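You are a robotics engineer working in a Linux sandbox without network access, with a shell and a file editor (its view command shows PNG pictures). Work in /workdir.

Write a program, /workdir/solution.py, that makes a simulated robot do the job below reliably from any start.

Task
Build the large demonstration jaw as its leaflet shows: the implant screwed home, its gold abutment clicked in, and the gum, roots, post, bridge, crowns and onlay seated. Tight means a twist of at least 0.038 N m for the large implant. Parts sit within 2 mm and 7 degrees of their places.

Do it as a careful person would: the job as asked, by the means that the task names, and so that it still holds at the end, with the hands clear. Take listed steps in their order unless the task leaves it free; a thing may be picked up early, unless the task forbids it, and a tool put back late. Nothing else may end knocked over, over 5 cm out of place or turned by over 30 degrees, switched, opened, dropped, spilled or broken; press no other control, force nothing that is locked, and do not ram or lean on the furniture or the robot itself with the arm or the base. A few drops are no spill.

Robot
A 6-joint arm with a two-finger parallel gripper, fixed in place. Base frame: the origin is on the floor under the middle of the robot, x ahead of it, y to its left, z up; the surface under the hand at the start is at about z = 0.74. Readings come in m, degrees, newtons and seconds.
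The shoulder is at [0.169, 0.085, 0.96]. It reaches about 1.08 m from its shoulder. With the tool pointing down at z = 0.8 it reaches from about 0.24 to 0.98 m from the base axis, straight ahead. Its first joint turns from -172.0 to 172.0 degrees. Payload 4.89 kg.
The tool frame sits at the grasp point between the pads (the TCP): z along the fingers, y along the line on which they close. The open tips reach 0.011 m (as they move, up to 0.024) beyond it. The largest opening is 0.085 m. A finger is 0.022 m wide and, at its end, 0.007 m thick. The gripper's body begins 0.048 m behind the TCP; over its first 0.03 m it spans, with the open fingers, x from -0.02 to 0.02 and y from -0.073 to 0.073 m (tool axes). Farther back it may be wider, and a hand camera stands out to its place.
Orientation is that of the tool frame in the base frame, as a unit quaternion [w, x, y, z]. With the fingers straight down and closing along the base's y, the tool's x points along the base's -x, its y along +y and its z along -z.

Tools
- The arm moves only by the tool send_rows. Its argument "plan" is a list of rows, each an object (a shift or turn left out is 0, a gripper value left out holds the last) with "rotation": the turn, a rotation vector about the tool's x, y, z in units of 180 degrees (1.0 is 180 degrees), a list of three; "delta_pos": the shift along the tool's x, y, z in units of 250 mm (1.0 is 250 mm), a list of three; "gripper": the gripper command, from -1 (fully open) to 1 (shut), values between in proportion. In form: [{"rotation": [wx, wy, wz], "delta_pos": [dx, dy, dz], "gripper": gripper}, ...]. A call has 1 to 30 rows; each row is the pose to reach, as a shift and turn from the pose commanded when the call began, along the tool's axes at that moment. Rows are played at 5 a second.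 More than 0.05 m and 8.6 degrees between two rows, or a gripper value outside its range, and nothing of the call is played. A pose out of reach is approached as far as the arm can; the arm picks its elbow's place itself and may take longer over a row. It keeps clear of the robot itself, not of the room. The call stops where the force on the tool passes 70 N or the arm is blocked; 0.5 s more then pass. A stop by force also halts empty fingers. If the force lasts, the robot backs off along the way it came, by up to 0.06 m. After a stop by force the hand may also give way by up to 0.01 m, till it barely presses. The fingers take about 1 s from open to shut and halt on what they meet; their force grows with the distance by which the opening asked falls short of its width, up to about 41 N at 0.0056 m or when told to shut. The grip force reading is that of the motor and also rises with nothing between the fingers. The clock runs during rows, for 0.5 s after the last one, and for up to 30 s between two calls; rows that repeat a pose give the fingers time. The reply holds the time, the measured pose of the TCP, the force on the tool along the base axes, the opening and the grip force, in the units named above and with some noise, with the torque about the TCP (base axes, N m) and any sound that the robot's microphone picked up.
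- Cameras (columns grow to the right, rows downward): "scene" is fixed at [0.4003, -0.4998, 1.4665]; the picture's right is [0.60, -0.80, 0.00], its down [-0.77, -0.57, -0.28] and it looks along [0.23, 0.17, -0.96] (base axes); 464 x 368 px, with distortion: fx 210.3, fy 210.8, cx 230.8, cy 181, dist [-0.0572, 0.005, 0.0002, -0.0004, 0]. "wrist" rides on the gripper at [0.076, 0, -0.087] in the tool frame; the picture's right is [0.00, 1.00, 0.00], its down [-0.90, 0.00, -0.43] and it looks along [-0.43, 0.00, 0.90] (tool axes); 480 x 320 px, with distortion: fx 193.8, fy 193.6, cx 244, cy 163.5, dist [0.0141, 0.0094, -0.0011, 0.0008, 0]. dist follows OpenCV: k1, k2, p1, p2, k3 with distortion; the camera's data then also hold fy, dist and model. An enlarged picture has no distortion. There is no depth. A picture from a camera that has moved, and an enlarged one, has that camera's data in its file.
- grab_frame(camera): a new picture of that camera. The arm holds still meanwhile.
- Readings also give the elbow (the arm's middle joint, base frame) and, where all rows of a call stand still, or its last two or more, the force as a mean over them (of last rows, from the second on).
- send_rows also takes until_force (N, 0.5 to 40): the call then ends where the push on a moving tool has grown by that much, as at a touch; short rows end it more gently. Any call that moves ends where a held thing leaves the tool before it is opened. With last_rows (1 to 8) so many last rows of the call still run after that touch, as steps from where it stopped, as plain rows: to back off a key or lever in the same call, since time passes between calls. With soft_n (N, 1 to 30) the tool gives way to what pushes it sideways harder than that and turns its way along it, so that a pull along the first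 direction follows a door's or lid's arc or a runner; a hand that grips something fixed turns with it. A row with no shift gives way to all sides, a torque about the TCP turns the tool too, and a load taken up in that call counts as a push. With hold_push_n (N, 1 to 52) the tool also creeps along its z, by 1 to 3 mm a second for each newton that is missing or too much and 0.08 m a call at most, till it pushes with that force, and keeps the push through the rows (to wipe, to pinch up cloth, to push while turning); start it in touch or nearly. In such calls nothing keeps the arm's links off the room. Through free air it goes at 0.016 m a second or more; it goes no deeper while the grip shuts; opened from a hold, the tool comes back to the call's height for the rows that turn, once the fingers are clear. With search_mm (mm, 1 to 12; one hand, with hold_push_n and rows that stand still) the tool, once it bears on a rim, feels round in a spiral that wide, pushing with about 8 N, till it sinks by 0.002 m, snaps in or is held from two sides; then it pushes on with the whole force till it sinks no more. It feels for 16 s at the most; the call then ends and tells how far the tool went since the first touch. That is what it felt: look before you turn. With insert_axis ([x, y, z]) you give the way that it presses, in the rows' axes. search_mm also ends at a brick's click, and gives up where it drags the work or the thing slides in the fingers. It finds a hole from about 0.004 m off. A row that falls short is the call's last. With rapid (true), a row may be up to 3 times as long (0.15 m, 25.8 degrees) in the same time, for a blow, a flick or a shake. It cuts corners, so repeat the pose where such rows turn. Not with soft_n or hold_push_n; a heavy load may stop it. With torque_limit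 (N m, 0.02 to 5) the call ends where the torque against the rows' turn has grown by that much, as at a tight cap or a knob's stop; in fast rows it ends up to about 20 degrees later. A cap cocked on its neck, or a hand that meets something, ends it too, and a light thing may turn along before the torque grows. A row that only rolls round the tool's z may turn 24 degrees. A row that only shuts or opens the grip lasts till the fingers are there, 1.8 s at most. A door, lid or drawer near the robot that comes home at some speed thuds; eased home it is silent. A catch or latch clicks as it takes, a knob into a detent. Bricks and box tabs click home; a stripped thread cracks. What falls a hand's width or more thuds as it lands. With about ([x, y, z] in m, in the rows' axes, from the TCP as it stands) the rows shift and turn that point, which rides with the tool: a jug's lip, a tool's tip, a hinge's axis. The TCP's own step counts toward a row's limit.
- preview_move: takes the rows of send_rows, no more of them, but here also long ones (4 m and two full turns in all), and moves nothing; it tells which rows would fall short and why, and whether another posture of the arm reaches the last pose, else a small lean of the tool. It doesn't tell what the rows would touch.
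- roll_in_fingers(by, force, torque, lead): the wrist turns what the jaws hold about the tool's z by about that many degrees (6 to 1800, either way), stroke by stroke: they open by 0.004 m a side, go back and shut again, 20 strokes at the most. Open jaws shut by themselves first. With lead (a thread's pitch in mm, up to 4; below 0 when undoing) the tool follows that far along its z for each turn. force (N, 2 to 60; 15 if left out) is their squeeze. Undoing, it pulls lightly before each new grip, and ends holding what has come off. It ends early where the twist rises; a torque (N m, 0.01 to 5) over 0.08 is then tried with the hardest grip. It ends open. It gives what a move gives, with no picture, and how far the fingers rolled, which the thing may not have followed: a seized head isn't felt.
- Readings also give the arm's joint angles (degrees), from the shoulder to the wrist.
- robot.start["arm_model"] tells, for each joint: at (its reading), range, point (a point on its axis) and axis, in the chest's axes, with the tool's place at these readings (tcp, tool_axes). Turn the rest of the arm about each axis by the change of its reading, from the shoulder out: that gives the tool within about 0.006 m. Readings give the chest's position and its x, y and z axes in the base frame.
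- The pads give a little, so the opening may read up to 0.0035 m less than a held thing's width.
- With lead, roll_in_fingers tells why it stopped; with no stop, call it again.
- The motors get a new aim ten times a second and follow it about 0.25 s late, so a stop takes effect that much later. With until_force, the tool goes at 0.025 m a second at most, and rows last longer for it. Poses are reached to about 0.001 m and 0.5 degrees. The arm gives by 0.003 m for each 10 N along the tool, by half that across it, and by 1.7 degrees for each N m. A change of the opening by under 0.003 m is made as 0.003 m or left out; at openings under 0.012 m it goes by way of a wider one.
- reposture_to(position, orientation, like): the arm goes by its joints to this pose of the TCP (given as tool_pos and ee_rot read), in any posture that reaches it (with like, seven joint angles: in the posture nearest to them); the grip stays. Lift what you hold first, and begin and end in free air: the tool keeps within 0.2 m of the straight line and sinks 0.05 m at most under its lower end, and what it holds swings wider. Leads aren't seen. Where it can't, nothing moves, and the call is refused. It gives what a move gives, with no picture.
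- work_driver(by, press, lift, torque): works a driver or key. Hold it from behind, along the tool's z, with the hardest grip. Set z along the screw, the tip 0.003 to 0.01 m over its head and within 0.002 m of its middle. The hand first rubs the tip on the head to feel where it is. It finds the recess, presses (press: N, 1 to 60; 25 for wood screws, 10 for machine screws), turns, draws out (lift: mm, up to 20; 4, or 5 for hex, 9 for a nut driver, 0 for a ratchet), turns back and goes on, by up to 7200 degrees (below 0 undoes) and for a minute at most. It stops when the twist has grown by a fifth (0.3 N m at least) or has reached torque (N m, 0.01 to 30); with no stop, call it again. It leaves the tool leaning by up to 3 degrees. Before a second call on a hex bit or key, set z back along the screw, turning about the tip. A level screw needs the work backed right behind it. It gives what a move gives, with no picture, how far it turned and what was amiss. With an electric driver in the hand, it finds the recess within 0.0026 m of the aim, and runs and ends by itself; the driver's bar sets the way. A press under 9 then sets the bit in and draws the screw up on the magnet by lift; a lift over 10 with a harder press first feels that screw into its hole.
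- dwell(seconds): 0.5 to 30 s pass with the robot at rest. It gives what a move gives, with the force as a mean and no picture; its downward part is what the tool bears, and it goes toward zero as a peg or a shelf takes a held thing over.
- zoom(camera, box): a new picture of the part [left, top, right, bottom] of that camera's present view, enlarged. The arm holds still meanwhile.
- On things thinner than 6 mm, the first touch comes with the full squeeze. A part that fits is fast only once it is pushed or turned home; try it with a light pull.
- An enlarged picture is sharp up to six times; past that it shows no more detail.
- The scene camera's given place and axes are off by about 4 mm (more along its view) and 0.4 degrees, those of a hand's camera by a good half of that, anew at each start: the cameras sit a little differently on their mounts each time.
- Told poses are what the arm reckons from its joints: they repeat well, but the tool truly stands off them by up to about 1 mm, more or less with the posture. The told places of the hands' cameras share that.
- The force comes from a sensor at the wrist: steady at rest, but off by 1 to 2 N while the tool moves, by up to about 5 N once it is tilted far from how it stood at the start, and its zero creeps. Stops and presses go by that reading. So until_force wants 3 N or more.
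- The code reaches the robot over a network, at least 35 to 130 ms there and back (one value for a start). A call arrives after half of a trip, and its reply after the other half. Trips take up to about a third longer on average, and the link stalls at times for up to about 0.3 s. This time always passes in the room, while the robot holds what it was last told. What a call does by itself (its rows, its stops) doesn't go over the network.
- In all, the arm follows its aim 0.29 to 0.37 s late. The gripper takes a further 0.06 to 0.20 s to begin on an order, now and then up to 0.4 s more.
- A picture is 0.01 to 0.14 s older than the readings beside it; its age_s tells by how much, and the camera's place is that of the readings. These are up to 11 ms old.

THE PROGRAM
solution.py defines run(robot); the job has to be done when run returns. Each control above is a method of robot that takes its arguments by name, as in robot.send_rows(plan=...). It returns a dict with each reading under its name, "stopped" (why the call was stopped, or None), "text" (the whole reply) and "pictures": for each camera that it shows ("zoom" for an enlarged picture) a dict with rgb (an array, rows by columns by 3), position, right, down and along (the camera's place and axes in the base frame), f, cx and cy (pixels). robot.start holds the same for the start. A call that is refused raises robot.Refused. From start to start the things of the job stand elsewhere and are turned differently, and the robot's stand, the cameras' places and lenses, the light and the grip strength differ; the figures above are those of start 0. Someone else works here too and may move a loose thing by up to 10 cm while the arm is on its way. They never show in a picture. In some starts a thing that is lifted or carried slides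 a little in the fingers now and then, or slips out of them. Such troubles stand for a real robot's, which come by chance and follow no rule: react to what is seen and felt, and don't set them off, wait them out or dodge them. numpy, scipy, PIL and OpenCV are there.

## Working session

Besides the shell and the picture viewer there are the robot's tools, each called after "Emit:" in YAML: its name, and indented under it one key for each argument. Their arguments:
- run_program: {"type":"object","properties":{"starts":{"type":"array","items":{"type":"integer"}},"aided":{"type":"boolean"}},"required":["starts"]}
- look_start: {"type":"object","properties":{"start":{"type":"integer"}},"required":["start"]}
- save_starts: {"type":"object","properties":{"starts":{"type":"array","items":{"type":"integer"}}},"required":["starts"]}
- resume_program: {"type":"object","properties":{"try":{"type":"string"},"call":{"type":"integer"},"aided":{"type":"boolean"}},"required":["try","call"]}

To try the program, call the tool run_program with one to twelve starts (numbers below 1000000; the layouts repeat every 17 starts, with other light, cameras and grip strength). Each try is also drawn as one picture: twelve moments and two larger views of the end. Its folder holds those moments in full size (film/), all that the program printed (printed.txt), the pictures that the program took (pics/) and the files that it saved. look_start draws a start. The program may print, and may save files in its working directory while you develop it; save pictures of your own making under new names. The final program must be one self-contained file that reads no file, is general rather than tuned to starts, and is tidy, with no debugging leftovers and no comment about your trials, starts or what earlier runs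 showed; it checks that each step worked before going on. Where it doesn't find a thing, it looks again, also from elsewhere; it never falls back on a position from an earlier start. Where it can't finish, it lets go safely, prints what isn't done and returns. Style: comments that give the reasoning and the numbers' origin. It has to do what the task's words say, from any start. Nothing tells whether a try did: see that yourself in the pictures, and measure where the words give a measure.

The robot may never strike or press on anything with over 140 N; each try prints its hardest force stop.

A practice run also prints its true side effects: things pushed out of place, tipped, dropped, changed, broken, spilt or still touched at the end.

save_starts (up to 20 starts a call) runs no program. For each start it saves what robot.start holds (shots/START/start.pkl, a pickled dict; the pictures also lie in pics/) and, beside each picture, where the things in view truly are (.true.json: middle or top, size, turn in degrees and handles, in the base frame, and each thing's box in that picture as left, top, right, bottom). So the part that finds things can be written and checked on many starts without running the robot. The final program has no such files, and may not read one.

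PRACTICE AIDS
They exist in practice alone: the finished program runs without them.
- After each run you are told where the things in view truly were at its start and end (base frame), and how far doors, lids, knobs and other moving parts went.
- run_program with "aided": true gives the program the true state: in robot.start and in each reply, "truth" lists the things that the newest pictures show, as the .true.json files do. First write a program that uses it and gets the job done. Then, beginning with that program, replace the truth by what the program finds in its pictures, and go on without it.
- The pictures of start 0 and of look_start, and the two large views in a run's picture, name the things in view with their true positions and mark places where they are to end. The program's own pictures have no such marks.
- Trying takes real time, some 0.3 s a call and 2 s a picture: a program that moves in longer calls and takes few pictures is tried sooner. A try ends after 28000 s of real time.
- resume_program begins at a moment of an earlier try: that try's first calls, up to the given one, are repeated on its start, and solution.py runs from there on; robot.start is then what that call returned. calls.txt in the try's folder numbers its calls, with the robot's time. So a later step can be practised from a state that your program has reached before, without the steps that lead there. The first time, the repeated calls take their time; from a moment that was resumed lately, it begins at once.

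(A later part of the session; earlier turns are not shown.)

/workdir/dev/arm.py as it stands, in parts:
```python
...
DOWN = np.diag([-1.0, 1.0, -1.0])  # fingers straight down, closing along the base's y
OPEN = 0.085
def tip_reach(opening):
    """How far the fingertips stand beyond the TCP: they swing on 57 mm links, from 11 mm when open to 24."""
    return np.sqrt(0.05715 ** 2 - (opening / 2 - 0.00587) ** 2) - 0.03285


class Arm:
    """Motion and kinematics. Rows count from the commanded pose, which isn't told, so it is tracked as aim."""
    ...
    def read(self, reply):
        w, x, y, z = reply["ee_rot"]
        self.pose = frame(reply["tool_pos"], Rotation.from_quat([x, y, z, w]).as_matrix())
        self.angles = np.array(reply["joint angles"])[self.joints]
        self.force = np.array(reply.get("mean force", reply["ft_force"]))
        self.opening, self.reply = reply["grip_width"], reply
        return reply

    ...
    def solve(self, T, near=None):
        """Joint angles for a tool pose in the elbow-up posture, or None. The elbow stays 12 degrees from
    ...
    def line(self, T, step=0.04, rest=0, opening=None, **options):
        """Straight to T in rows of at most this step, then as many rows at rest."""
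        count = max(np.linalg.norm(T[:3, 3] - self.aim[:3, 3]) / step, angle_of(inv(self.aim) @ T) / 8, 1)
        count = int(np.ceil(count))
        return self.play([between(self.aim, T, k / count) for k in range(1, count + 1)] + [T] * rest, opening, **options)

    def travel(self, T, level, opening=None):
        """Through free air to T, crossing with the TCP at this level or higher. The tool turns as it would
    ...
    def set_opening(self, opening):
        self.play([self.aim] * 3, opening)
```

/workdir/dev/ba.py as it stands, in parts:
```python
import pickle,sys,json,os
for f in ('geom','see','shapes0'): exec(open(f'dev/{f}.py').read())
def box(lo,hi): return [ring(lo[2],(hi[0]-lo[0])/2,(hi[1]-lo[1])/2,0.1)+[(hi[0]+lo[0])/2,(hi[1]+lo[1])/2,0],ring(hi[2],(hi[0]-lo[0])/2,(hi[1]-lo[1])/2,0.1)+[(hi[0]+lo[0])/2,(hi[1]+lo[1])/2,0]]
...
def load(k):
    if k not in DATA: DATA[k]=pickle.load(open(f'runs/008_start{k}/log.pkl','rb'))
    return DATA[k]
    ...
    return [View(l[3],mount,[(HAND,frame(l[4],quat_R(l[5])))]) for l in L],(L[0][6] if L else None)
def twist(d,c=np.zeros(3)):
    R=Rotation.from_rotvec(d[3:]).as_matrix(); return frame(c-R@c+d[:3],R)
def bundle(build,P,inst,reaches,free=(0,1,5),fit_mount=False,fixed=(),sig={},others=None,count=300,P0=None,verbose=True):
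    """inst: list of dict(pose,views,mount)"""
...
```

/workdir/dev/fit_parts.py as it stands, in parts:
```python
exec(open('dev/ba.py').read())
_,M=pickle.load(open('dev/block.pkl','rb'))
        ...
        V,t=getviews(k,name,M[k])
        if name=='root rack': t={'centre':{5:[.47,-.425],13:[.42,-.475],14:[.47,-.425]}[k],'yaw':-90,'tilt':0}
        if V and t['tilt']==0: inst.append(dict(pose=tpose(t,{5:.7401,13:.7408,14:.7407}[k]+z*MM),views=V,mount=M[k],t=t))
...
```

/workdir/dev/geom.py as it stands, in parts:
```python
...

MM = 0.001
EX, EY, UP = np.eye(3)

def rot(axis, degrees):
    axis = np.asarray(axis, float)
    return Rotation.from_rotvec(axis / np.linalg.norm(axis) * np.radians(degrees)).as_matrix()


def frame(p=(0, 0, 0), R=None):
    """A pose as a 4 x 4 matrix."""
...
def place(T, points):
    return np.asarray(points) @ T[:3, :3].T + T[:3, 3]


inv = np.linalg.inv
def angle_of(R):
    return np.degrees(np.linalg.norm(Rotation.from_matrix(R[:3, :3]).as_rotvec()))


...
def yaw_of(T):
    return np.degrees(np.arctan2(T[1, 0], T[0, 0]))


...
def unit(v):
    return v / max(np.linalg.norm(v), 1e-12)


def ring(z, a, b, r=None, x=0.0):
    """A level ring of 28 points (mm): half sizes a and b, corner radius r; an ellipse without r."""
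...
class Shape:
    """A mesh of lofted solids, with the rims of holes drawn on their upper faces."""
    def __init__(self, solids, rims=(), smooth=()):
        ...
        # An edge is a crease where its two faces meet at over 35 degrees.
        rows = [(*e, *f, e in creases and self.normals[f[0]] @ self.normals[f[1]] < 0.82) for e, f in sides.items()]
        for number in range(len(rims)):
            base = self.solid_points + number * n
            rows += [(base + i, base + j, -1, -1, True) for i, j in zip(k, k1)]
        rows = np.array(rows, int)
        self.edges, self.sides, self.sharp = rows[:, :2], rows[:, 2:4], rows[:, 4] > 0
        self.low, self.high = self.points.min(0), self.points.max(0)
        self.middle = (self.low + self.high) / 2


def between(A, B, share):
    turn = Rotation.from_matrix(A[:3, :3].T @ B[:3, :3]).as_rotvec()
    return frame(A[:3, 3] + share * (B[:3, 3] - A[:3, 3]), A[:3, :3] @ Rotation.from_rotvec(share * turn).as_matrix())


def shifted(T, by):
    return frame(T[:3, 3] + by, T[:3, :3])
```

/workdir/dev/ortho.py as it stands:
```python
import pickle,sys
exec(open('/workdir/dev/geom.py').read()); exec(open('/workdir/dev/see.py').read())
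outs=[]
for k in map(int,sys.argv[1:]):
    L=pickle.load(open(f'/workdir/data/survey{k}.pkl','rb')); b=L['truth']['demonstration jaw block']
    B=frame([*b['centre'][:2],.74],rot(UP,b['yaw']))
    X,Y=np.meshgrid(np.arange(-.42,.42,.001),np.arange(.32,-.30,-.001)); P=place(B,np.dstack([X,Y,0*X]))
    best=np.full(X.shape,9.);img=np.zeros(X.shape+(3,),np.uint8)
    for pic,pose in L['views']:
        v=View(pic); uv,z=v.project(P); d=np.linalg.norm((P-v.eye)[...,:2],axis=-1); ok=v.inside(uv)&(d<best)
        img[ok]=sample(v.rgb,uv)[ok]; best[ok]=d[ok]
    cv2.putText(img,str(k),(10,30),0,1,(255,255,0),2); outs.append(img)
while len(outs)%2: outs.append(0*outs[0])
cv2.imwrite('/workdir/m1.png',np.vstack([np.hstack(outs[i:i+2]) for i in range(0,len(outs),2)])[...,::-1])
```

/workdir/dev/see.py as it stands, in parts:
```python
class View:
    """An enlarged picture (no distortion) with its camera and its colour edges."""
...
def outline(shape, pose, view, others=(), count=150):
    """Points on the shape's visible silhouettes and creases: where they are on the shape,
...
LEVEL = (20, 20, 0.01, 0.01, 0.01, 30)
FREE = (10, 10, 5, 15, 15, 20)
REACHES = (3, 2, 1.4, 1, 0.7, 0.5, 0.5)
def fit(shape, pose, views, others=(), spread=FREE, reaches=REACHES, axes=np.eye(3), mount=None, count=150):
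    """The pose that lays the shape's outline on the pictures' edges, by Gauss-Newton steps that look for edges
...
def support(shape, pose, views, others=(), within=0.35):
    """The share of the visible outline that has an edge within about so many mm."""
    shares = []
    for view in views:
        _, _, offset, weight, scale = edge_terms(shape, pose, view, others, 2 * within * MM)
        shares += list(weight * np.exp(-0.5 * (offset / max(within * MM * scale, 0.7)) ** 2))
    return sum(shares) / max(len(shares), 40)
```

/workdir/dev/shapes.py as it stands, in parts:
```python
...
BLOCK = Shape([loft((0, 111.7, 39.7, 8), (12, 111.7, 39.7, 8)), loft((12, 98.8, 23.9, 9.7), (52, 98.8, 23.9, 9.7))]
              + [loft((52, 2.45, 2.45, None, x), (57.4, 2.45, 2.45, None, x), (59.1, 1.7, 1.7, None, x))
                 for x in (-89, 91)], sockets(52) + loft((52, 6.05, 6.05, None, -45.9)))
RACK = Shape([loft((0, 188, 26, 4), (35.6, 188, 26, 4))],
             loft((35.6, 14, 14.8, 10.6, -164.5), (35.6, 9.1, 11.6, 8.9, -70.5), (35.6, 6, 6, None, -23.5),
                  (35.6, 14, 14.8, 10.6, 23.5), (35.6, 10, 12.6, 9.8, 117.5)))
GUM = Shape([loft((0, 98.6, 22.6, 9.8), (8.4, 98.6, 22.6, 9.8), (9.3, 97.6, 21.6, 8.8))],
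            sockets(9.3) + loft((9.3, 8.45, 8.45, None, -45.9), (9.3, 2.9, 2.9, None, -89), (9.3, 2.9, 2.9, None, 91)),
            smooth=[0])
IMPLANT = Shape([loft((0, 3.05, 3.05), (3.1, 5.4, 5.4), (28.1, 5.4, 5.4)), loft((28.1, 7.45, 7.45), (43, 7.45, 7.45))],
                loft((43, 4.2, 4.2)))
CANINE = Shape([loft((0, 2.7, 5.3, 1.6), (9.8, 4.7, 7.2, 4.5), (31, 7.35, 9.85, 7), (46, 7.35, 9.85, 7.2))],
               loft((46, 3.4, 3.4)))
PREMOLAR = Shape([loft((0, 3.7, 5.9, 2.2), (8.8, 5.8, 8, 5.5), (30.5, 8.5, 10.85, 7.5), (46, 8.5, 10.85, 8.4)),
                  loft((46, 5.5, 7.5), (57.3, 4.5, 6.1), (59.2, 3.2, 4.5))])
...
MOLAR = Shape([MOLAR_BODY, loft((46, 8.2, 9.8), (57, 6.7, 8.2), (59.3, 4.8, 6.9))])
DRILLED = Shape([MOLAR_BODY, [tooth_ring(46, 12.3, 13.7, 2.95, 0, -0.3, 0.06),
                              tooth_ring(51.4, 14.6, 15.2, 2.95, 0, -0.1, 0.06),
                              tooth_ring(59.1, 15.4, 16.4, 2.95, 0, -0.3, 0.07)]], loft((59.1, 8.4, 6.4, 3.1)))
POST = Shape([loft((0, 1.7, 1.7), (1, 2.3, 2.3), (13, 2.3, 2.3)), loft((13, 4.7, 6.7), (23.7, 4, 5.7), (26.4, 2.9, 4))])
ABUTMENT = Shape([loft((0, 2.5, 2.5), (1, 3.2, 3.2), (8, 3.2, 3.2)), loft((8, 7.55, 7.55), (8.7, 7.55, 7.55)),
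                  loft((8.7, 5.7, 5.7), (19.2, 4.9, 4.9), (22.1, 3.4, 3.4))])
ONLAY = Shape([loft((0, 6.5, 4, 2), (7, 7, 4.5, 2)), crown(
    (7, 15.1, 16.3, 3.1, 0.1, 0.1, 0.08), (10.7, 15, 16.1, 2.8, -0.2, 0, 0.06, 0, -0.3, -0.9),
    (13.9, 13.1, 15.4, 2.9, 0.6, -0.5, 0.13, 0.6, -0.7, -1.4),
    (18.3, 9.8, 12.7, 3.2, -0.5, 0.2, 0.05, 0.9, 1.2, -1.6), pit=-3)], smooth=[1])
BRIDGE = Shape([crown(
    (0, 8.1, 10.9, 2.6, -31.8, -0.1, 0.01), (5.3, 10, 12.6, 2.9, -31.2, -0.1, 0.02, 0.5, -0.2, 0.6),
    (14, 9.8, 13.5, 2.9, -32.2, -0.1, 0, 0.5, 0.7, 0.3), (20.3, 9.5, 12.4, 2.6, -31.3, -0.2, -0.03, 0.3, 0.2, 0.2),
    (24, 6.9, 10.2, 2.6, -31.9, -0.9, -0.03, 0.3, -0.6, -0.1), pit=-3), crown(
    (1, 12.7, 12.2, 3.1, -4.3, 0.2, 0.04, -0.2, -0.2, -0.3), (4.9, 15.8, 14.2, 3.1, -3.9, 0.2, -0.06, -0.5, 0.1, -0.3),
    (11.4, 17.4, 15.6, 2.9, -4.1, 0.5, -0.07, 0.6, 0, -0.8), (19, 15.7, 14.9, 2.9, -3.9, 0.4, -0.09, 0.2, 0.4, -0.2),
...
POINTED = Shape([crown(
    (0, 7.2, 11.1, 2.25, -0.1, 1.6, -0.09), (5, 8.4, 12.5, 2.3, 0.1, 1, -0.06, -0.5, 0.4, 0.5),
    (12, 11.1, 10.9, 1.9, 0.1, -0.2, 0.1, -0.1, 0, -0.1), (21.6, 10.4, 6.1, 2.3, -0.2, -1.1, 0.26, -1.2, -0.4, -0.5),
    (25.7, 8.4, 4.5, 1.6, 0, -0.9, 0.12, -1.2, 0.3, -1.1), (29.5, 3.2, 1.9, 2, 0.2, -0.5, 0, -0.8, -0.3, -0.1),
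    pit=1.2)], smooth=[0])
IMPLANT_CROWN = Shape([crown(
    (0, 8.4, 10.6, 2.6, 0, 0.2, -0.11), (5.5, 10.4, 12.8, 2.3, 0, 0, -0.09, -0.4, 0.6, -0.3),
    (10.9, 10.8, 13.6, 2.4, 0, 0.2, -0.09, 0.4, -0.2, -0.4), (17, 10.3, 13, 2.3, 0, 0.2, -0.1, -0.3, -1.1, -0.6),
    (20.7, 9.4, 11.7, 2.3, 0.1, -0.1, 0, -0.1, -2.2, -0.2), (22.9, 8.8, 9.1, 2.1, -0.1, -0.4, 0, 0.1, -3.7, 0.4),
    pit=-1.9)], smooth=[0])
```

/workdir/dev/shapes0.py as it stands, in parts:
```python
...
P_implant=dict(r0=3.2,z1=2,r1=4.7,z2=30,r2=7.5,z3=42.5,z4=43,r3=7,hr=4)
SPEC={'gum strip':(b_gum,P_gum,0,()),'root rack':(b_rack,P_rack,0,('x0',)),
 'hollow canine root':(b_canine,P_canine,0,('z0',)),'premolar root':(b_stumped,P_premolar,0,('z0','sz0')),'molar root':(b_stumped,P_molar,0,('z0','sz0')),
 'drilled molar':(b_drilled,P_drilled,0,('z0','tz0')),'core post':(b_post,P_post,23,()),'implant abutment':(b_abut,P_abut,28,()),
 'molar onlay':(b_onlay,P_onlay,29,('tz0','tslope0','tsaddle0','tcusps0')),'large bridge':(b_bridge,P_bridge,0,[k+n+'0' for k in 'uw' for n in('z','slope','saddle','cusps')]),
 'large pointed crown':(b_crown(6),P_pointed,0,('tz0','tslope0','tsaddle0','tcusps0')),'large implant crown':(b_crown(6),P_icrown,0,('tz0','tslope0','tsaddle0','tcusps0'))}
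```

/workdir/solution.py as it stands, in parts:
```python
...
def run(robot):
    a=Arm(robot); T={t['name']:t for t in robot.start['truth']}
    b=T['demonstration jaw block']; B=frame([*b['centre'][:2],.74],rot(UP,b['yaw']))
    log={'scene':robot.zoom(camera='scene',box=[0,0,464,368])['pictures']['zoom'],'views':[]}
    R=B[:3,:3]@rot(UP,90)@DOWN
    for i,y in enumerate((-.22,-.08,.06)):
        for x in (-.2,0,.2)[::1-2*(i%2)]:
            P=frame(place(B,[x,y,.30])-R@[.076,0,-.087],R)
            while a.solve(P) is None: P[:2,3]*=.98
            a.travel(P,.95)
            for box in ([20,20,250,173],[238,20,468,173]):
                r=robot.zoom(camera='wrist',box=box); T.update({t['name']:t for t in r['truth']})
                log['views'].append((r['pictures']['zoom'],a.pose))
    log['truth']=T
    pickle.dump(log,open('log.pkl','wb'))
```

View /workdir/m1.png

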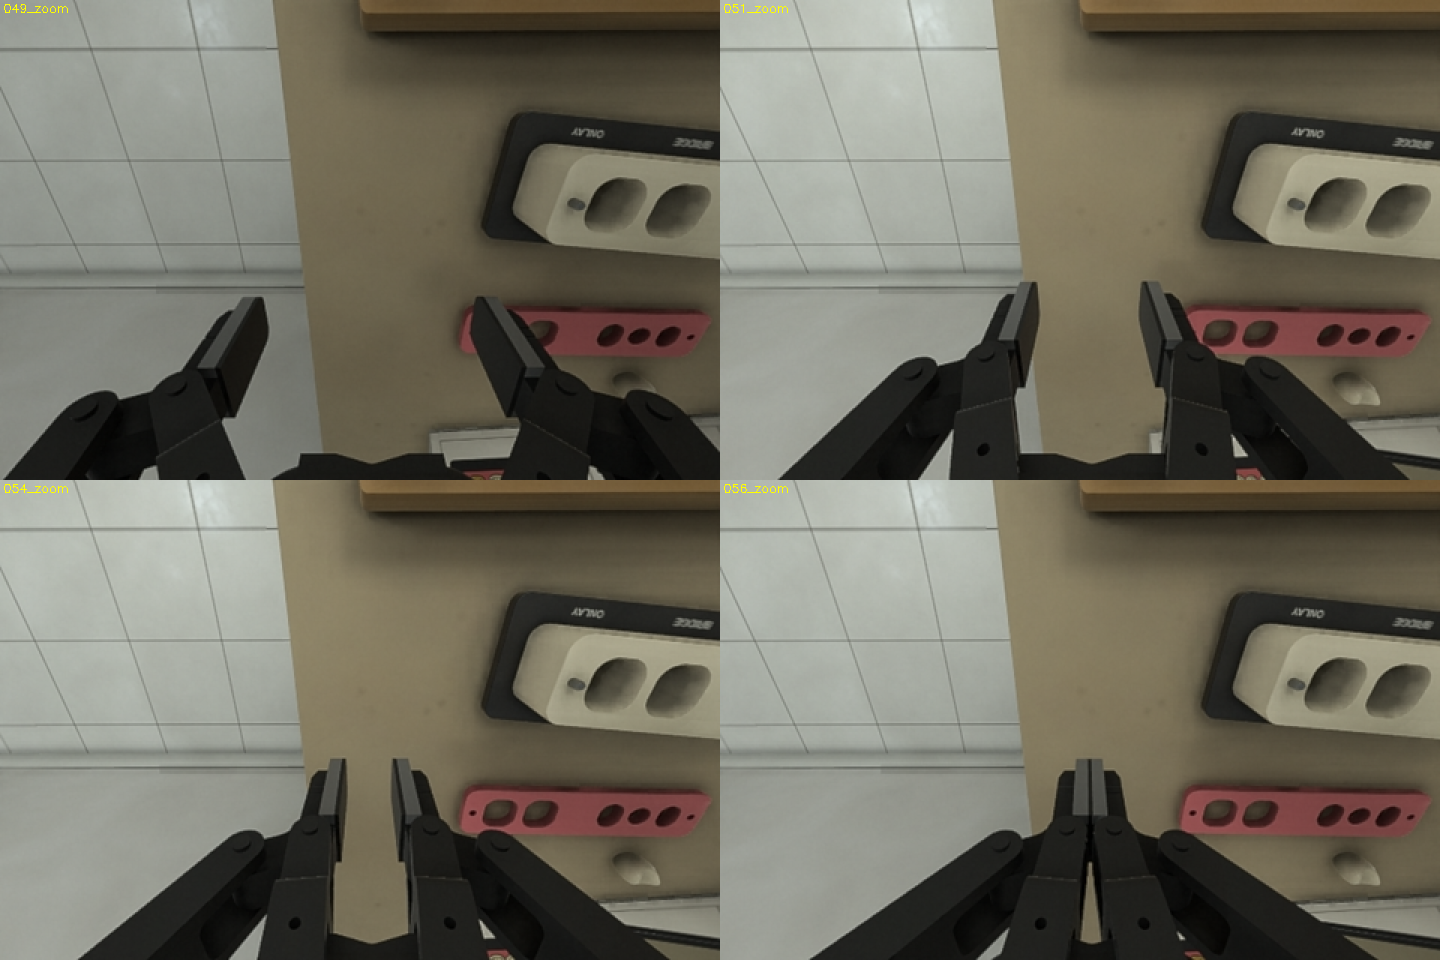

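```bash
cd /workdir; cat > dev/head.py <<'E'
"""Builds the large demonstration jaw as its leaflet shows."""
from functools import lru_cache

import cv2
import numpy as np
from scipy.spatial import ConvexHull
from scipy.spatial.transform import Rotation
E
python3 - <<'E'
s=open('dev/geom.py').read()
s=s[s.index('\nMM = 0.001'):]
s=s.replace('''        self.middle = (self.low + self.high) / 2
''','''        self.middle = (self.low + self.high) / 2
        self.radius = np.linalg.norm(self.points - self.middle, axis=1).max()

    @property
    @lru_cache(None)
    def cloud(self):
        """Points all over the surface, one to 4 square mm."""
        chance = np.random.default_rng(0)
        faces = chance.choice(self.faces, int(self.areas.sum() / (2 * MM) ** 2), p=self.areas / self.areas.sum())
        spread = np.einsum("pc,pck->pk", chance.dirichlet([1, 1, 1], len(faces)), self.points[faces])
        return np.vstack([self.points, spread])

    @property
    @lru_cache(None)
    def rests(self):
        """The ways in which it can lie on a level top, the likeliest first. From every side it is let tip over
        till its middle is lowest, which is where a thing of even weight comes to rest."""
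        facets = ConvexHull(self.points).equations
        downs, heights = facets[:, :3], -facets[:, :3] @ self.middle - facets[:, 3]
        rests = []
        for i in np.argsort(heights):
            # A rest is the lowest facet within 25 degrees.
            if heights[i] <= heights[downs @ downs[i] > 0.9].min() + 1e-5 and all(downs[i] @ r[2, :3] > -0.9 for r in rests):
                R = Rotation.align_vectors([-UP], [downs[i]])[0].as_matrix()
                rests.append(frame(UP * heights[i] - R @ self.middle, R))
        return rests
''')
open('dev/geom.py','w').write(s)
s=open('dev/ba.py').read()
s=s.replace("for f in ('geom','see','shapes0')","for f in ('head','geom','shapes','see','shapes0')")
s=s.replace("def twist(d,c=np.zeros(3)):\n    R=Rotation.from_rotvec(d[3:]).as_matrix(); return frame(c-R@c+d[:3],R)\n","")
open('dev/ba.py','w').write(s)
E
sed -i "s#^exec(open('/workdir/dev/geom.py').read());#exec(open('/workdir/dev/head.py').read()); exec(open('/workdir/dev/geom.py').read());#" dev/ortho.py
cat > /tmp/r.py <<'E'
exec(open('dev/ba.py').read())
for n in 'IMPLANT CANINE PREMOLAR MOLAR DRILLED POST ABUTMENT ONLAY BRIDGE POINTED IMPLANT_CROWN GUM'.split():
    S=globals()[n]; print(n,len(S.cloud),[(np.round(-r[2,:3],2).tolist(),round(place(r,S.middle)[2]*1000,1)) for r in S.rests][:9],len(S.rests))
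E
python3 /tmp/r.py
```

```text
IMPLANT 699 [([0.62, -0.78, -0.08], np.float64(6.8)), ([0.78, 0.62, -0.08], np.float64(6.8)), ([0.97, -0.22, -0.08], np.float64(6.8)), ([-0.97, 0.22, -0.08], np.float64(6.8)), ([0.22, 0.97, -0.08], np.float64(6.8)), ([-0.78, -0.62, -0.08], np.float64(6.8)), ([-0.0, -1.0, -0.08], np.float64(6.8)), ([-0.43, 0.9, -0.08], np.float64(6.8)), ([0.5, -0.62, -0.6], np.float64(15.4))] 18
CANINE 771 [([0.99, -0.0, -0.12], np.float64(6.3)), ([-0.99, -0.0, -0.12], np.float64(6.3)), ([0.0, -0.0, 1.0], np.float64(23.0)), ([-0.0, -0.0, -1.0], np.float64(23.0))] 4
PREMOLAR 1101 [([0.99, -0.0, -0.12], np.float64(8.3)), ([-0.99, -0.0, -0.12], np.float64(8.3)), ([-0.0, -0.99, -0.13], np.float64(10.6)), ([0.0, 0.99, -0.13], np.float64(10.6)), ([0.0, -0.0, 1.0], np.float64(29.6)), ([-0.0, -0.0, -1.0], np.float64(29.6))] 6
MOLAR 1557 [([0.99, -0.0, -0.11], np.float64(12.1)), ([-0.99, -0.0, -0.11], np.float64(12.1)), ([0.0, 0.99, -0.11], np.float64(12.9)), ([-0.0, -0.99, -0.11], np.float64(12.9)), ([-0.89, -0.0, 0.45], np.float64(18.3)), ([0.89, -0.0, 0.45], np.float64(18.3)), ([-0.0, -0.0, -1.0], np.float64(29.6)), ([0.0, -0.0, 1.0], np.float64(29.6))] 8
DRILLED 2027 [([0.99, -0.01, -0.11], np.float64(12.2)), ([-0.99, -0.01, -0.11], np.float64(12.2)), ([-0.0, -0.99, -0.12], np.float64(12.8)), ([0.0, 0.99, -0.11], np.float64(13.2)), ([0.0, -0.0, 1.0], np.float64(29.6)), ([-0.0, -0.0, -1.0], np.float64(29.6))] 6
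POST 368 [([-0.98, -0.0, -0.19], np.float64(4.6)), ([0.98, -0.0, -0.19], np.float64(4.6)), ([0.0, -0.0, 1.0], np.float64(13.2)), ([-0.0, -0.0, -1.0], np.float64(13.2))] 4
ABUTMENT 523 [([-0.97, -0.0, 0.24], np.float64(6.7)), ([0.22, -0.95, 0.24], np.float64(6.7)), ([0.42, 0.87, 0.24], np.float64(6.7)), ([0.97, -0.0, 0.24], np.float64(6.7)), ([-0.22, 0.95, 0.24], np.float64(6.7)), ([-0.76, -0.6, 0.24], np.float64(6.7)), ([-0.76, 0.6, 0.24], np.float64(6.7)), ([0.76, -0.6, 0.24], np.float64(6.7)), ([-0.37, -0.77, -0.53], np.float64(8.0))] 17
ONLAY 978 [([0.0, -0.06, 1.0], np.float64(9.7)), ([-0.0, -0.0, -1.0], np.float64(10.3)), ([0.0, 0.49, -0.87], np.float64(10.9)), ([-0.0, -0.5, -0.87], np.float64(11.0)), ([0.62, -0.0, -0.79], np.float64(12.1)), ([-0.63, -0.0, -0.78], np.float64(12.1)), ([0.55, -0.07, 0.83], np.float64(12.5)), ([-0.55, -0.07, 0.83], np.float64(13.2)), ([-0.88, -0.06, 0.48], np.float64(13.2))] 11
BRIDGE 2892 [([0.02, -0.02, 1.0], np.float64(11.4)), ([-0.0, -0.0, -1.0], np.float64(12.4)), ([-0.04, -1.0, 0.08], np.float64(15.4)), ([-0.02, 0.99, 0.11], np.float64(15.8))] 4
POINTED 720 [([-0.1, 0.87, 0.47], np.float64(6.8)), ([0.02, -0.94, 0.34], np.float64(10.2)), ([-0.0, -0.0, -1.0], np.float64(15.4))] 3
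IMPLANT_CROWN 790 [([-0.96, 0.1, 0.26], np.float64(10.3)), ([0.99, 0.12, 0.11], np.float64(10.4)), ([0.06, -1.0, 0.08], np.float64(13.3)), ([-0.0, -0.0, -1.0], np.float64(13.6))] 4
GUM 5718 [([-0.0, 0.0, 1.0], np.float64(4.7)), ([-0.0, -0.0, -1.0], np.float64(4.7)), ([0.0, 0.67, 0.74], np.float64(17.9)), ([-0.0, -0.67, 0.74], np.float64(17.9)), ([-0.0, -1.0, -0.0], np.float64(22.6)), ([0.0, 1.0, -0.0], np.float64(22.6))] 6
```

```bash
cd /workdir; cat > dev/parts.py <<'E'


class Part:
    """A piece of the kit. seat and slot: its foot's x and z (mm) on the block and in the rack. grip: the height
    on it (mm) that the pads close on, and by how much the tips reach past that. twins: in how many turns about
    its axis it looks the same. drop: how far (mm) it may fall into its slot."""

    def __init__(self, name, shape, seat=None, grip=None, twins=1, slot=None, drop=0):
        self.name, self.shape, self.twins, self.drop = name, shape, twins, drop * MM
        self.seat, self.slot = [None if at is None else frame([at[0] * MM, 0, at[1] * MM]) for at in (seat, slot)]
        self.pose, self.seated = None, False
        if grip:
            self.grip, self.depth = np.array(grip) * MM
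            self.widths = 2 * np.abs(shape.cloud[shape.cloud[:, 2] >= self.grip - self.depth, :2]).max(0)

    @property
    def body(self):
        return self.shape, self.pose

    @property
    def middle(self):
        return place(self.pose, self.shape.middle)

    def like(self, pose, other):
        """Of the poses that look the same as this one, the nearest to the other."""
        if self.twins == ROUND:
            z = pose[:3, 2]
            y = unit(np.cross(z, other[:3, 0]))
            return frame(pose[:3, 3], np.c_[np.cross(y, z), y, z]) if y.any() else pose
        return min((pose @ frame(R=rot(UP, 360 * k / self.twins)) for k in range(self.twins)),
                   key=lambda T: angle_of(inv(T) @ other))


ROUND = 24


def kit():
    """The parts in the order of the leaflet."""
    return [Part("implant", IMPLANT, (-45.9, 24), (36, 5), ROUND, slot=(-23.5, 7.5), drop=14),
            Part("gum", GUM, (0, 52), (4.5, 3.3)),
            Part("canine root", CANINE, (-70, 15), (41, 5), 2, slot=(-70.5, 5), drop=16),
            Part("premolar root", PREMOLAR, (-22.1, 15), (42, 5), 2, slot=(117.5, 5), drop=16),
            Part("molar root", MOLAR, (35.5, 15), (42, 5), 2, slot=(-164.5, 5), drop=16),
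            Part("drilled molar", DRILLED, (68.9, 15), (55, 6), slot=(23.5, 5), drop=16),
            Part("post", POST, (-70, 48), (19, 4), 2, slot=(-117.5, 23), drop=5),
            Part("abutment", ABUTMENT, (-45.9, 59), (15, 4), ROUND, slot=(70.5, 28), drop=3),
            Part("bridge", BRIDGE, (9, 61), (12, 8)),
            Part("pointed crown", POINTED, (-70, 61), (7, 4.5)),
            Part("implant crown", IMPLANT_CROWN, (-45.9, 61), (12, 8)),
            Part("onlay", ONLAY, (68.9, 67), (11.5, 3), slot=(164.5, 29), drop=2)]


def hand_boxes(grip, opening):
    """Boxes (x from, to, y from, to, z from, to; m) that hold one half of the hand while it closes from this
    opening to that grip: pad, its backing, knuckle, body, base, wrist and camera."""
    inner, outer, tip = grip / 2 / MM, opening / 2 / MM, tip_reach(grip) / MM
    return MM * np.array([[-11, 11, inner, outer + 7.5, tip - 38, tip],
                          [-8, 8, inner + 2, outer + 14, tip - 40, tip - 6],
                          [-20, 20, inner + 2, outer + 31, tip - 62, tip - 36],
                          [-20, 20, 0, max(66, outer + 31), -100, -48],
                          [-42, 42, 0, 45, -250, -70],
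                          [35, 102, 0, 26, -125, -70]])


@lru_cache(None)
def hand_shape(opening_mm):
    """What the hand hides from its camera, a little larger than it is."""
    solids = []
    for x0, x1, y0, y1, z0, z1 in hand_boxes(opening_mm * MM, opening_mm * MM)[:4] / MM:
        for side in (1, -1):
            solids.append([ring(z, x1 + 0.7, (y1 - y0) / 2 + 1, 0.1) + [0, side * (y0 + y1) / 2, 0] for z in (z0, z1 + 0.7)])
    return Shape(solids)
E
cat > dev/exp.py <<'E'


import pickle
NAMES={'implant':'large implant','gum':'gum strip','canine root':'hollow canine root','post':'core post','abutment':'implant abutment','bridge':'large bridge','pointed crown':'large pointed crown','implant crown':'large implant crown','onlay':'molar onlay','block':'demonstration jaw block','rack':'root rack'}
np.set_printoptions(precision=2,suppress=True,linewidth=200)
class X:
    def __init__(s,robot):
        s.robot=robot; s.arm=Arm(robot); s.parts=kit(); s.P={p.name:p for p in s.parts}; s.block=Part('block',BLOCK); s.rack=Part('rack',RACK)
        w=robot.start['pictures'].get('wrist'); s.mount=np.eye(4); s.truth={}; s.held=None; s.log=[]
        s.cam=frame([.076,0,-.087],np.c_[[0,1,0],[-.903,0,-.43],[-.43,0,.903]]); s.note(robot.start)
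    def note(s,r): s.truth.update({t['name']:t for t in r.get('truth',[])})
    def t(s,p): return s.truth.get(NAMES.get(p.name,p.name))
    def zoom(s,shape,pose,margin=.008):
        q=place(inv(s.arm.pose@s.cam),place(pose,shape.points)); uv=[244,163.5]+193.8*q[:,:2]/q[:,2:]; m=margin*193.8/q[:,2].min()
        lo,hi=uv.min(0)-m,uv.max(0)+m; half=np.array([1.5,1])*np.clip(((hi-lo)/2/[1.5,1]).max(),27,160); c=np.clip((lo+hi)/2,half,[480,320]-half)
        r=s.robot.zoom(camera='wrist',box=[int(round(x)) for x in (*(c-half),*(c+half))]); s.note(r)
        v=View(r['pictures']['zoom'],s.mount,[(hand_shape(round(s.arm.opening/MM)),s.arm.pose)]); s.last=(r['pictures']['zoom'],s.arm.pose,s.arm.opening); return v
    def others(s,part): return [p.body for p in s.parts+[s.block,s.rack] if p is not part and p.pose is not None and (p is not s.held)]+([(s.held.shape,s.arm.pose@s.grip)] if s.held and s.held is not part else [])
    def show(s,name,shape,pose,views):
        ims=[]
        for v in views:
            im=np.clip(v.rgb[:,:,::-1]*1.4,0,255).astype(np.uint8).copy()
            for u in outline(shape,pose,v,(),200)[1]: cv2.circle(im,tuple((u*8).astype(int)),6,(255,0,0),-1,cv2.LINE_AA,3)
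            ims.append(im)
        s.n=getattr(s,'n',0)+1; cv2.imwrite(f'v{s.n:03d}_{name.replace(" ","_")}.png',np.hstack(ims))
    def calibrate(s):
        b=s.t(s.block); B=frame([*b['centre'][:2],.7405],rot(UP,b['yaw'])); V=[]
        for yaw in (0,90,180):
            R=B[:3,:3]@rot(UP,yaw)@DOWN
            for back in ((.03,) if yaw!=90 else (.076,0)):
                s.arm.travel(frame(place(B,[0,0,.14])-R@[back,0,0],R),.88,OPEN); V.append(s.zoom(BLOCK,B,.015))
        B=fit(BLOCK,B,V,reaches=(6,4,3),count=300)
        B,s.mount=fit(BLOCK,B,V,spread=(10,10,5,.01,.01,10),reaches=(4,3,2,1.4,1,.7,.5,.5),mount=s.mount,count=300)
        B=frame(B[:3,3],rot(UP,yaw_of(B)))
        s.block.pose=B; s.table=B[2,3]; print('block',B[:3,3]*1000,yaw_of(B),support(BLOCK,B,V),'mount',s.mount[:3,3]*1000,angle_of(s.mount)); s.show('block',BLOCK,B,V)
    def rel(s,part,pose=None):
        T=inv(s.block.pose)@(part.pose if pose is None else pose); return T[:3,3]*1000,np.degrees(Rotation.from_matrix(T[:3,:3]).as_rotvec())
    def hover_look(s,part,T,opening,spread,back=.06,reaches=REACHES):
        V=[]
        for side in (-.07,0):
            s.arm.travel(T@frame([side,0,-back]),.88 if side else 0,opening); V.append(s.zoom(*part.body))
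        part.pose=fit(part.shape,part.pose,V,s.others(part),spread,reaches); print(part.name,'seen',*s.rel(part),'support %.2f'%support(*part.body,V,s.others(part))); s.show(part.name,*part.body,V)
        for v in V: s.log.append((part.name,'seen',v.rgb,v.pose,v.f,v.centre,part.pose,s.block.pose))
        return V
    def G(s,part,az=0,tilt=0,lat=0):
        R=rot(UP,az)@DOWN@rot(EY,tilt); w=part.widths[1 if az%180==0 else 0]
        return frame(UP*part.grip-R@[lat,0,tip_reach(w)-part.depth],R),w
    def inhand(s):
        part=s.held; T=s.arm.pose@s.grip; v=s.zoom(part.shape,T)
        T2=fit(part.shape,T,[v],(),(3,.5,2,2,8,2),axes=s.arm.pose[:3,:3]); T2=part.like(T2,T); d=inv(s.arm.pose)@T2
        print('  in hand: change',(d[:3,3]-s.grip[:3,3])*1000,np.degrees(Rotation.from_matrix(d[:3,:3]@s.grip[:3,:3].T).as_rotvec()),'support %.2f'%support(part.shape,T2,[v]),'opening %.1f'%(s.arm.opening*1000)); s.show('held',part.shape,T2,[v]); s.grip=d
        s.log.append((part.name,'held',v.rgb,v.pose,v.f,v.centre,T2,s.arm.pose))
    def pick(s,part,G,w,shut=0):
        a=s.arm; T=part.pose@G
        a.line(T@frame([0,0,-.025]),rest=1); st=a.line(T,step=.004,rest=1,until_force=4); print('  down',st,(a.pose[:3,3]-T[:3,3])*1000)
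        a.set_opening(shut); print('  grip %.1f of %.1f'%(a.opening*1000,w*1000),a.reply['finger_force'],a.force)
        s.held=part; s.grip=inv(a.pose)@part.pose; s.grip[1,3]=inv(G)[1,3]
        a.line(shifted(a.aim,UP*.02),step=.01); print('  lift',a.line(shifted(a.aim,UP*.04),step=.02,rest=1)); s.inhand()
    def put(s,target,over=.04,past=.002,force=4):
        a=s.arm; part=s.held
        a.travel(shifted(target,UP*over)@inv(s.grip),.89); s.inhand()
        a.line(shifted(target,UP*over)@inv(s.grip),rest=1); a.line(shifted(target,UP*(over-.006))@inv(s.grip),step=.003,rest=1)
        print('  off',((a.pose@s.grip)[:3,3]-target[:3,3])*1000,angle_of(inv(a.pose@s.grip)@target))
        st=a.line(shifted(target,-UP*past)@inv(s.grip),step=.003,rest=1,until_force=force)
        print('  put',st,((a.pose@s.grip)[:3,3]-target[:3,3])*1000,a.force,a.reply['text'][-150:] if 'sound' in a.reply['text'] else '')
    def release(s,back=.06):
        a=s.arm; part=s.held; part.pose=a.pose@s.grip; s.held=None
        a.set_opening(a.opening+.012); a.line(a.aim@frame([0,0,-.02]),step=.01); a.line(a.aim@frame([0,0,.02-back]))
    def upright(s,part,z=None):
        t=s.t(part); part.pose=frame([*t['centre'][:2],s.table if z is None else z],rot(UP,t['yaw']))
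    def best_az(s,part,target,azs=(0,180)):
        return min((az for az in azs if s.arm.solve(part.pose@s.G(part,az)[0]) is not None and s.arm.solve(target@s.G(part,az)[0]) is not None),key=lambda az:abs(s.arm.solve(part.pose@s.G(part,az)[0])[5]))
E
cat > dev/e1.py <<'E'
def run(robot):
    s=X(robot); a=s.arm; s.calibrate(); p=s.P['implant']
    s.upright(s.rack); T=frame(place(s.rack.pose,[0,0,.16])-s.rack.pose[:3,:3]@rot(UP,90)@DOWN@[.05,0,0],s.rack.pose[:3,:3]@rot(UP,90)@DOWN)
    a.travel(T,.88); V=[s.zoom(*s.rack.body)]; s.rack.pose=fit(*s.rack.body,V,spread=LEVEL,count=400); print('rack',*s.rel(s.rack),support(*s.rack.body,V))
    c=np.array([*s.t(p)['centre'][:2],s.table+.0068]); V=[]
    for x in (.076,0):
        a.travel(frame(c+UP*.08-DOWN@[x,0,0],DOWN),.88); V.append(s.zoom(IMPLANT,frame(c-UP*.02),.025))
    p.pose=max((frame(c,rot(UP,k)@rot(EY,84.5))@frame(-IMPLANT.middle) for k in range(0,360,6)),key=lambda T:support(IMPLANT,T,V,(),1))
    p.pose=fit(*p.body,V); print('implant',*s.rel(p),support(*p.body,V))
    z=p.pose[:3,2]; y=unit(np.cross(UP,z)); p.pose=frame(p.pose[:3,3],np.c_[np.cross(y,z),y,z])
    G,w=max((s.G(p,az,tilt,lat) for az in (0,180) for tilt,lat in ((45,.003),(-45,-.003),(45,-.003),(-45,.003)) ),key=lambda g:(-round((p.pose@g[0])[2,2],2),round((p.pose@g[0])[2,0],2),(p.pose@g[0])[2,3]))
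    old=p.pose; s.hover_look(p,p.pose@G,w+.016,FREE); p.pose=p.like(p.pose,old)
    print('lowest',place(p.pose@G,[[x,0,tip_reach(w)] for x in (-.011,.011)])[:,2]-s.table)
    s.pick(p,G,w)
    slot=s.rack.pose@p.slot; slot=shifted(slot,UP*.009)
    C=[slot@frame(R=rot(UP,k)) for k in range(0,360,15)]
    target=max((T for T in C if a.solve(T@inv(s.grip)) is not None),key=lambda T:(T@inv(s.grip))[:3,2]@s.rack.pose[:3,1])
    s.put(target,past=0); s.release(); p.pose=s.rack.pose@p.slot
    G,w=s.G(p,0); s.hover_look(p,p.pose@G,w+.016,(3,3,3,5,5,.01)); p.pose=p.like(p.pose,s.rack.pose)
    print('in rack',(inv(s.rack.pose)@p.pose)[:3,3]*1000)
    s.pick(p,G,w)
    s.put(s.block.pose@frame([-.0459,0,.046]),over=.016,past=.022)
    print(a.reply['text']); s.inhand(); print(*s.rel(p,a.pose@s.grip)); print(s.t(p))
    pickle.dump((s.mount,s.block.pose,s.rack.pose,s.grip,a.aim,s.table,s.truth),open('state.pkl','wb'))
E
cat > dev/build.sh <<'E'
#!/bin/bash
# usage: build.sh extra-files...
cd /workdir/dev; cat head.py geom.py shapes.py see.py arm.py parts.py "$@" > ../solution.py
E
chmod +x dev/build.sh; dev/build.sh exp.py e1.py; python3 -c "exec(open('solution.py').read()); print([(p.name,p.widths*1000) for p in kit()]); hand_shape(30)"
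```

```text
[('implant', array([14.81, 14.81])), ('gum', array([197.2,  45.2])), ('canine root', array([14.7, 19.7])), ('premolar root', array([17. , 21.7])), ('molar root', array([24.51, 26.2 ])), ('drilled molar', array([31.16, 33.4 ])), ('post', array([ 8.9 , 12.75])), ('abutment', array([10.89, 10.79])), ('bridge', array([85.61, 33.4 ])), ('pointed crown', array([22.4, 27. ])), ('implant crown', array([21.78, 27.6 ])), ('onlay', array([30.64, 32.33]))]
```

Emit:
run_program:
  starts: [1]
  aided: true

```text
start 1: the program ran to its end; ended at 78 s after 49 calls; force stops 0; side effects: dj implant is still touched; picture: runs/013_start1/film.png
truly, at the start (base frame, m): demonstration jaw block middle [0.622, -0.376, 0.769], turned -86.0 degrees; gum strip middle [0.728, -0.429, 0.745], turned -91.0 degrees; hollow canine root middle [0.498, -0.189, 0.763], turned 23.0 degrees; premolar root middle [0.457, -0.476, 0.769], turned -151.0 degrees; molar root middle [0.46, -0.275, 0.769], turned 153.0 degrees; drilled molar middle [0.748, -0.19, 0.769], turned 82.0 degrees; core post middle [0.52, -0.308, 0.776], turned -90.0 degrees; molar onlay middle [0.519, -0.59, 0.779], turned -90.0 degrees; large bridge middle [0.578, -0.156, 0.753], turned -67.0 degrees; large pointed crown middle [0.457, -0.393, 0.756], turned -59.0 degrees; large implant crown middle [0.635, -0.59, 0.753], turned 47.0 degrees; large implant middle [0.76, -0.276, 0.747], turned 92.0 degrees; implant abutment middle [0.52, -0.496, 0.779], turned -90.0 degrees; root rack middle [0.52, -0.425, 0.758], turned -90.0 degrees; address label middle [0.722, -0.095, 0.815], turned -90.0 degrees; label feeder middle [0.756, -0.095, 0.777], turned -90.0 degrees
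truly, at the end (base frame, m): demonstration jaw block middle [0.622, -0.375, 0.769], turned -86.0 degrees; gum strip middle [0.728, -0.426, 0.745], turned -92.0 degrees; premolar root middle [0.457, -0.476, 0.769], turned -151.0 degrees; molar root middle [0.46, -0.275, 0.769], turned 153.0 degrees; core post middle [0.52, -0.308, 0.776], turned -90.0 degrees; molar onlay middle [0.52, -0.59, 0.779], turned -90.0 degrees; large pointed crown middle [0.457, -0.393, 0.756], turned -59.0 degrees; large implant crown middle [0.635, -0.59, 0.753], turned 47.0 degrees; large implant middle [0.618, -0.329, 0.792], turned -174.0 degrees; implant abutment middle [0.52, -0.496, 0.779], turned -90.0 degrees; root rack middle [0.52, -0.425, 0.758], turned -90.0 degrees; label feeder middle [0.756, -0.095, 0.777], turned -90.0 degrees; demonstration jaw leaflet middle [0.98, -0.401, 0.873], turned -81.0 degrees
truly, parts that move: blue mailer right inner wall turns from 90 (shut) to 0 (open) degrees: 0 at the start, 0 to 0 on the way, 0 at the end
block [ 622.17 -376.91  741.  ] -85.54578611677472 0.7280801367235589 mount [-1.28 -0.87 -0.62] 0.3808419687245042
rack [  41.6  -105.55   -0.  ] [ 0.    0.   -4.37] 0.8600829919484095
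implant [-107.03  157.52    4.42] [ 24.56  82.43 -26.33] 0.5448675036681184
implant seen [-106.12  157.1     4.26] [ 25.88  81.04 -25.03] support 0.66
lowest [-0.    0.01]
  down None [-0.23 -0.21  0.07]
  grip 14.8 of 14.8 37.5 [-1.44 -0.83 -0.52]
  lift None
  in hand: change [-0.43  0.25  1.26] [ 0.34  2.86 -0.33] support 0.70 opening 14.8
  in hand: change [ 1.36 -1.52 -0.92] [ 1.4  -2.35 -1.64] support 0.62 opening 14.8
  off [-0.13  0.83 33.47] 0.32433072100824556
  put None [0.27 0.33 0.27] [-0.9 -0.1 -1.9] 
implant seen [  18.7  -103.35    7.9 ] [ 0.28  0.24 -4.37] support 0.88
in rack [-23.     0.46   7.9 ]
  down None [-0.02  0.43  0.22]
  grip 14.8 of 14.8 37.6 [-0.47  0.18  0.15]
  lift None
  in hand: change [-0.13  0.4   0.13] [ 0.24 -0.08  0.  ] support 0.91 opening 14.8
  in hand: change [-0.13 -0.11  0.19] [0.01 0.08 0.  ] support 0.82 opening 14.8
  off [-0.07 -0.25 10.39] 0.21189838786339188
  put stopped in row 11: the force on the tool changed by as much as was asked; the commanded pose now lies on the row's line, as far along as the tool got [ -0.07   0.55 -16.41] [0.1 0.  0.3] 
time_s: 77.6
tool_pos: [0.6181, -0.33, 0.8264]
ee_rot: [-0.001, 0.678, 0.735, 0.002]
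ft_force: [0.1, 0.0, 0.3]
moment: [0.02, 0.04, 0.01]
grip_width: 0.0148
finger_force: 37.1
joint angles: [-42.6, 32.9, 0.0, 96.3, 129.1, 89.8, 42.7]
elbow: [0.2351, -0.151, 1.317]
joints allow a turn about the tool's z of: [130.0, -210.0]
chest position: [0.0, 0.0001, 0.9601]
chest axes: [[1.0, 0.0, 0.0], [0.0, 1.0, 0.0], [0.0, 0.0, 1.0]]
stopped in row 11: the force on the tool changed by as much as was asked; the commanded pose now lies on the row's line, as far along as the tool got
  in hand: change [ 0.05 -0.15  0.02] [0.03 0.01 0.  ] support 0.65 opening 14.8
[-46.51  -0.18  29.57] [0.08 0.17 0.09]
{'name': 'large implant', 'centre': [0.618, -0.329, 0.792], 'size': [0.015, 0.015, 0.043], 'yaw': -174.0, 'tilt': 0, 'foot_top_z': [0.77, 0.813]}
```

```bash
cd /workdir; ls runs/013_start1; cat > dev/vs.py <<'E'
import cv2,numpy as np,glob,sys
# usage: vs.py folder cols width [pattern...] : tiles the program's v*.png overlays
fs=sorted(f for p in (sys.argv[4:] or ['v*']) for f in glob.glob(sys.argv[1]+'/'+p+'.png')); cols,w=int(sys.argv[2]),int(sys.argv[3]); T=[]
for f in fs:
    im=cv2.imread(f)
    for x in range(0,im.shape[1],480):
        t=cv2.resize(im[:,x:x+480],(w,w*2//3),interpolation=cv2.INTER_AREA); cv2.putText(t,f.split('/')[-1][:-4],(3,12),0,.4,(0,255,255),1); T.append(t)
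while len(T)%cols: T.append(T[0]*0)
cv2.imwrite('/workdir/m1.png',np.vstack([np.hstack(T[r:r+cols]) for r in range(0,len(T),cols)]))
E
python3 dev/vs.py runs/013_start1 4 420
```

```text
calls.txt
film
film.png
pics
printed.txt
solution.py
state.pkl
v001_block.png
v002_implant.png
v003_held.png
v004_held.png
v005_implant.png
v006_held.png
v007_held.png
v008_held.png
```

View /workdir/m1.png

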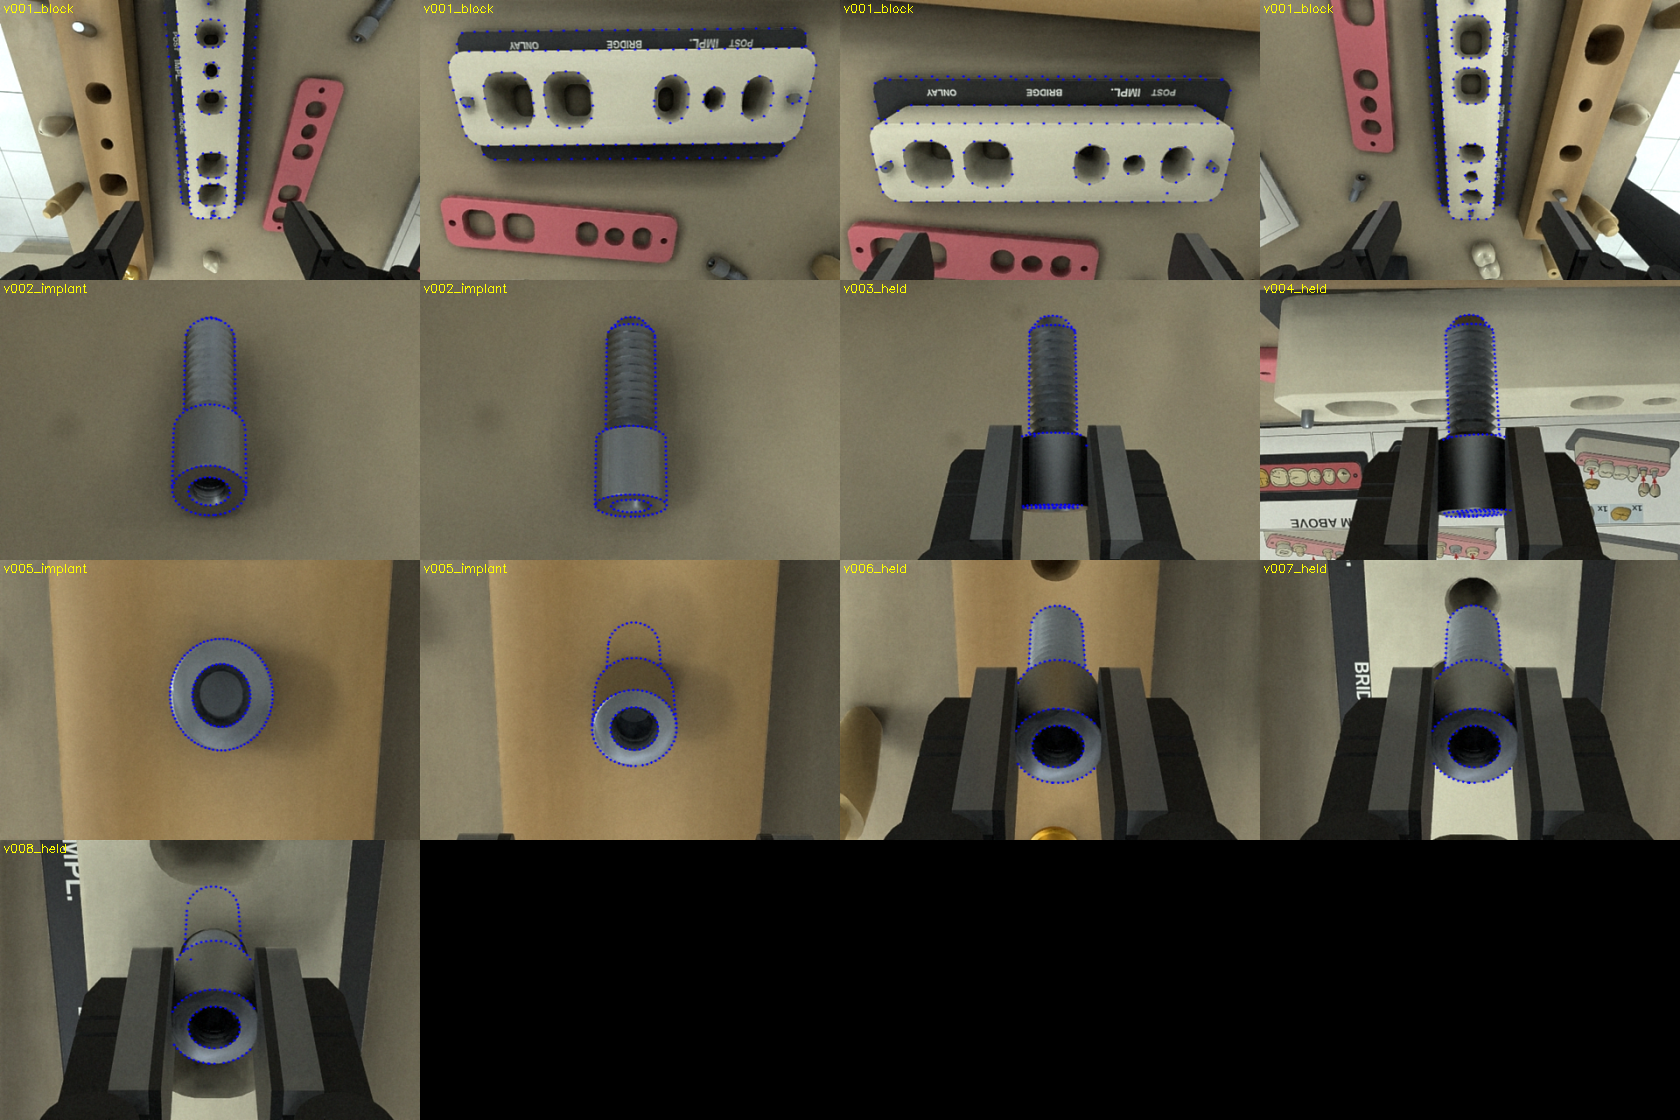

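```bash
cd /workdir; tail -5 runs/013_start1/calls.txt | cut -c1-200; cat >> dev/exp.py <<'E'
def resume(robot,k,folder):
    st=pickle.load(open(f'/workdir/shots/{k}/start.pkl','rb')); print('start keys',list(robot.start))
    class R:
        start={**st,**{a:b for a,b in robot.start.items() if a not in('chest position','chest axes')}}
        def __getattr__(s,n): return getattr(robot,n)
    s=X(R()); D=pickle.load(open(f'/workdir/runs/{folder}/state.pkl','rb'))
    s.mount,s.block.pose,s.rack.pose,s.grip,aim,s.table,truth=D[:7]; s.truth={**truth,**s.truth}
    if len(D)>7:
        for p in s.parts: p.pose=D[7][p.name]
    return s
def save(s): pickle.dump((s.mount,s.block.pose,s.rack.pose,getattr(s,'grip',None),s.arm.aim,s.table,s.truth,{p.name:p.pose for p in s.parts}),open('state.pkl','wb'))
E
cat > dev/e1.py <<'E'
def run(robot):
    s=resume(robot,1,'013_start1'); a=s.arm; p=s.held=s.P['implant']
    for k in range(4):
        r=a.read(robot.roll_in_fingers(by=720,lead=2,torque=.06)); a.aim=a.pose
        print(k,[l for l in r['text'].split('\n') if not l.startswith(('chest','elbow','joint a'))],r['stopped'],[k for k in r])
        T=s.block.pose@frame([-.0459,0,.026]); v=s.zoom(IMPLANT,T); print(s.t(p)); s.show('roll',IMPLANT,T,[v])
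        if r['stopped']: break
    s.held=None; save(s)
E
dev/build.sh exp.py e1.py
```

```text
45 72.2 s zoom
46 73.4 s send_rows
47 74.8 s send_rows
48 77.6 s send_rows
49 77.7 s zoom
```

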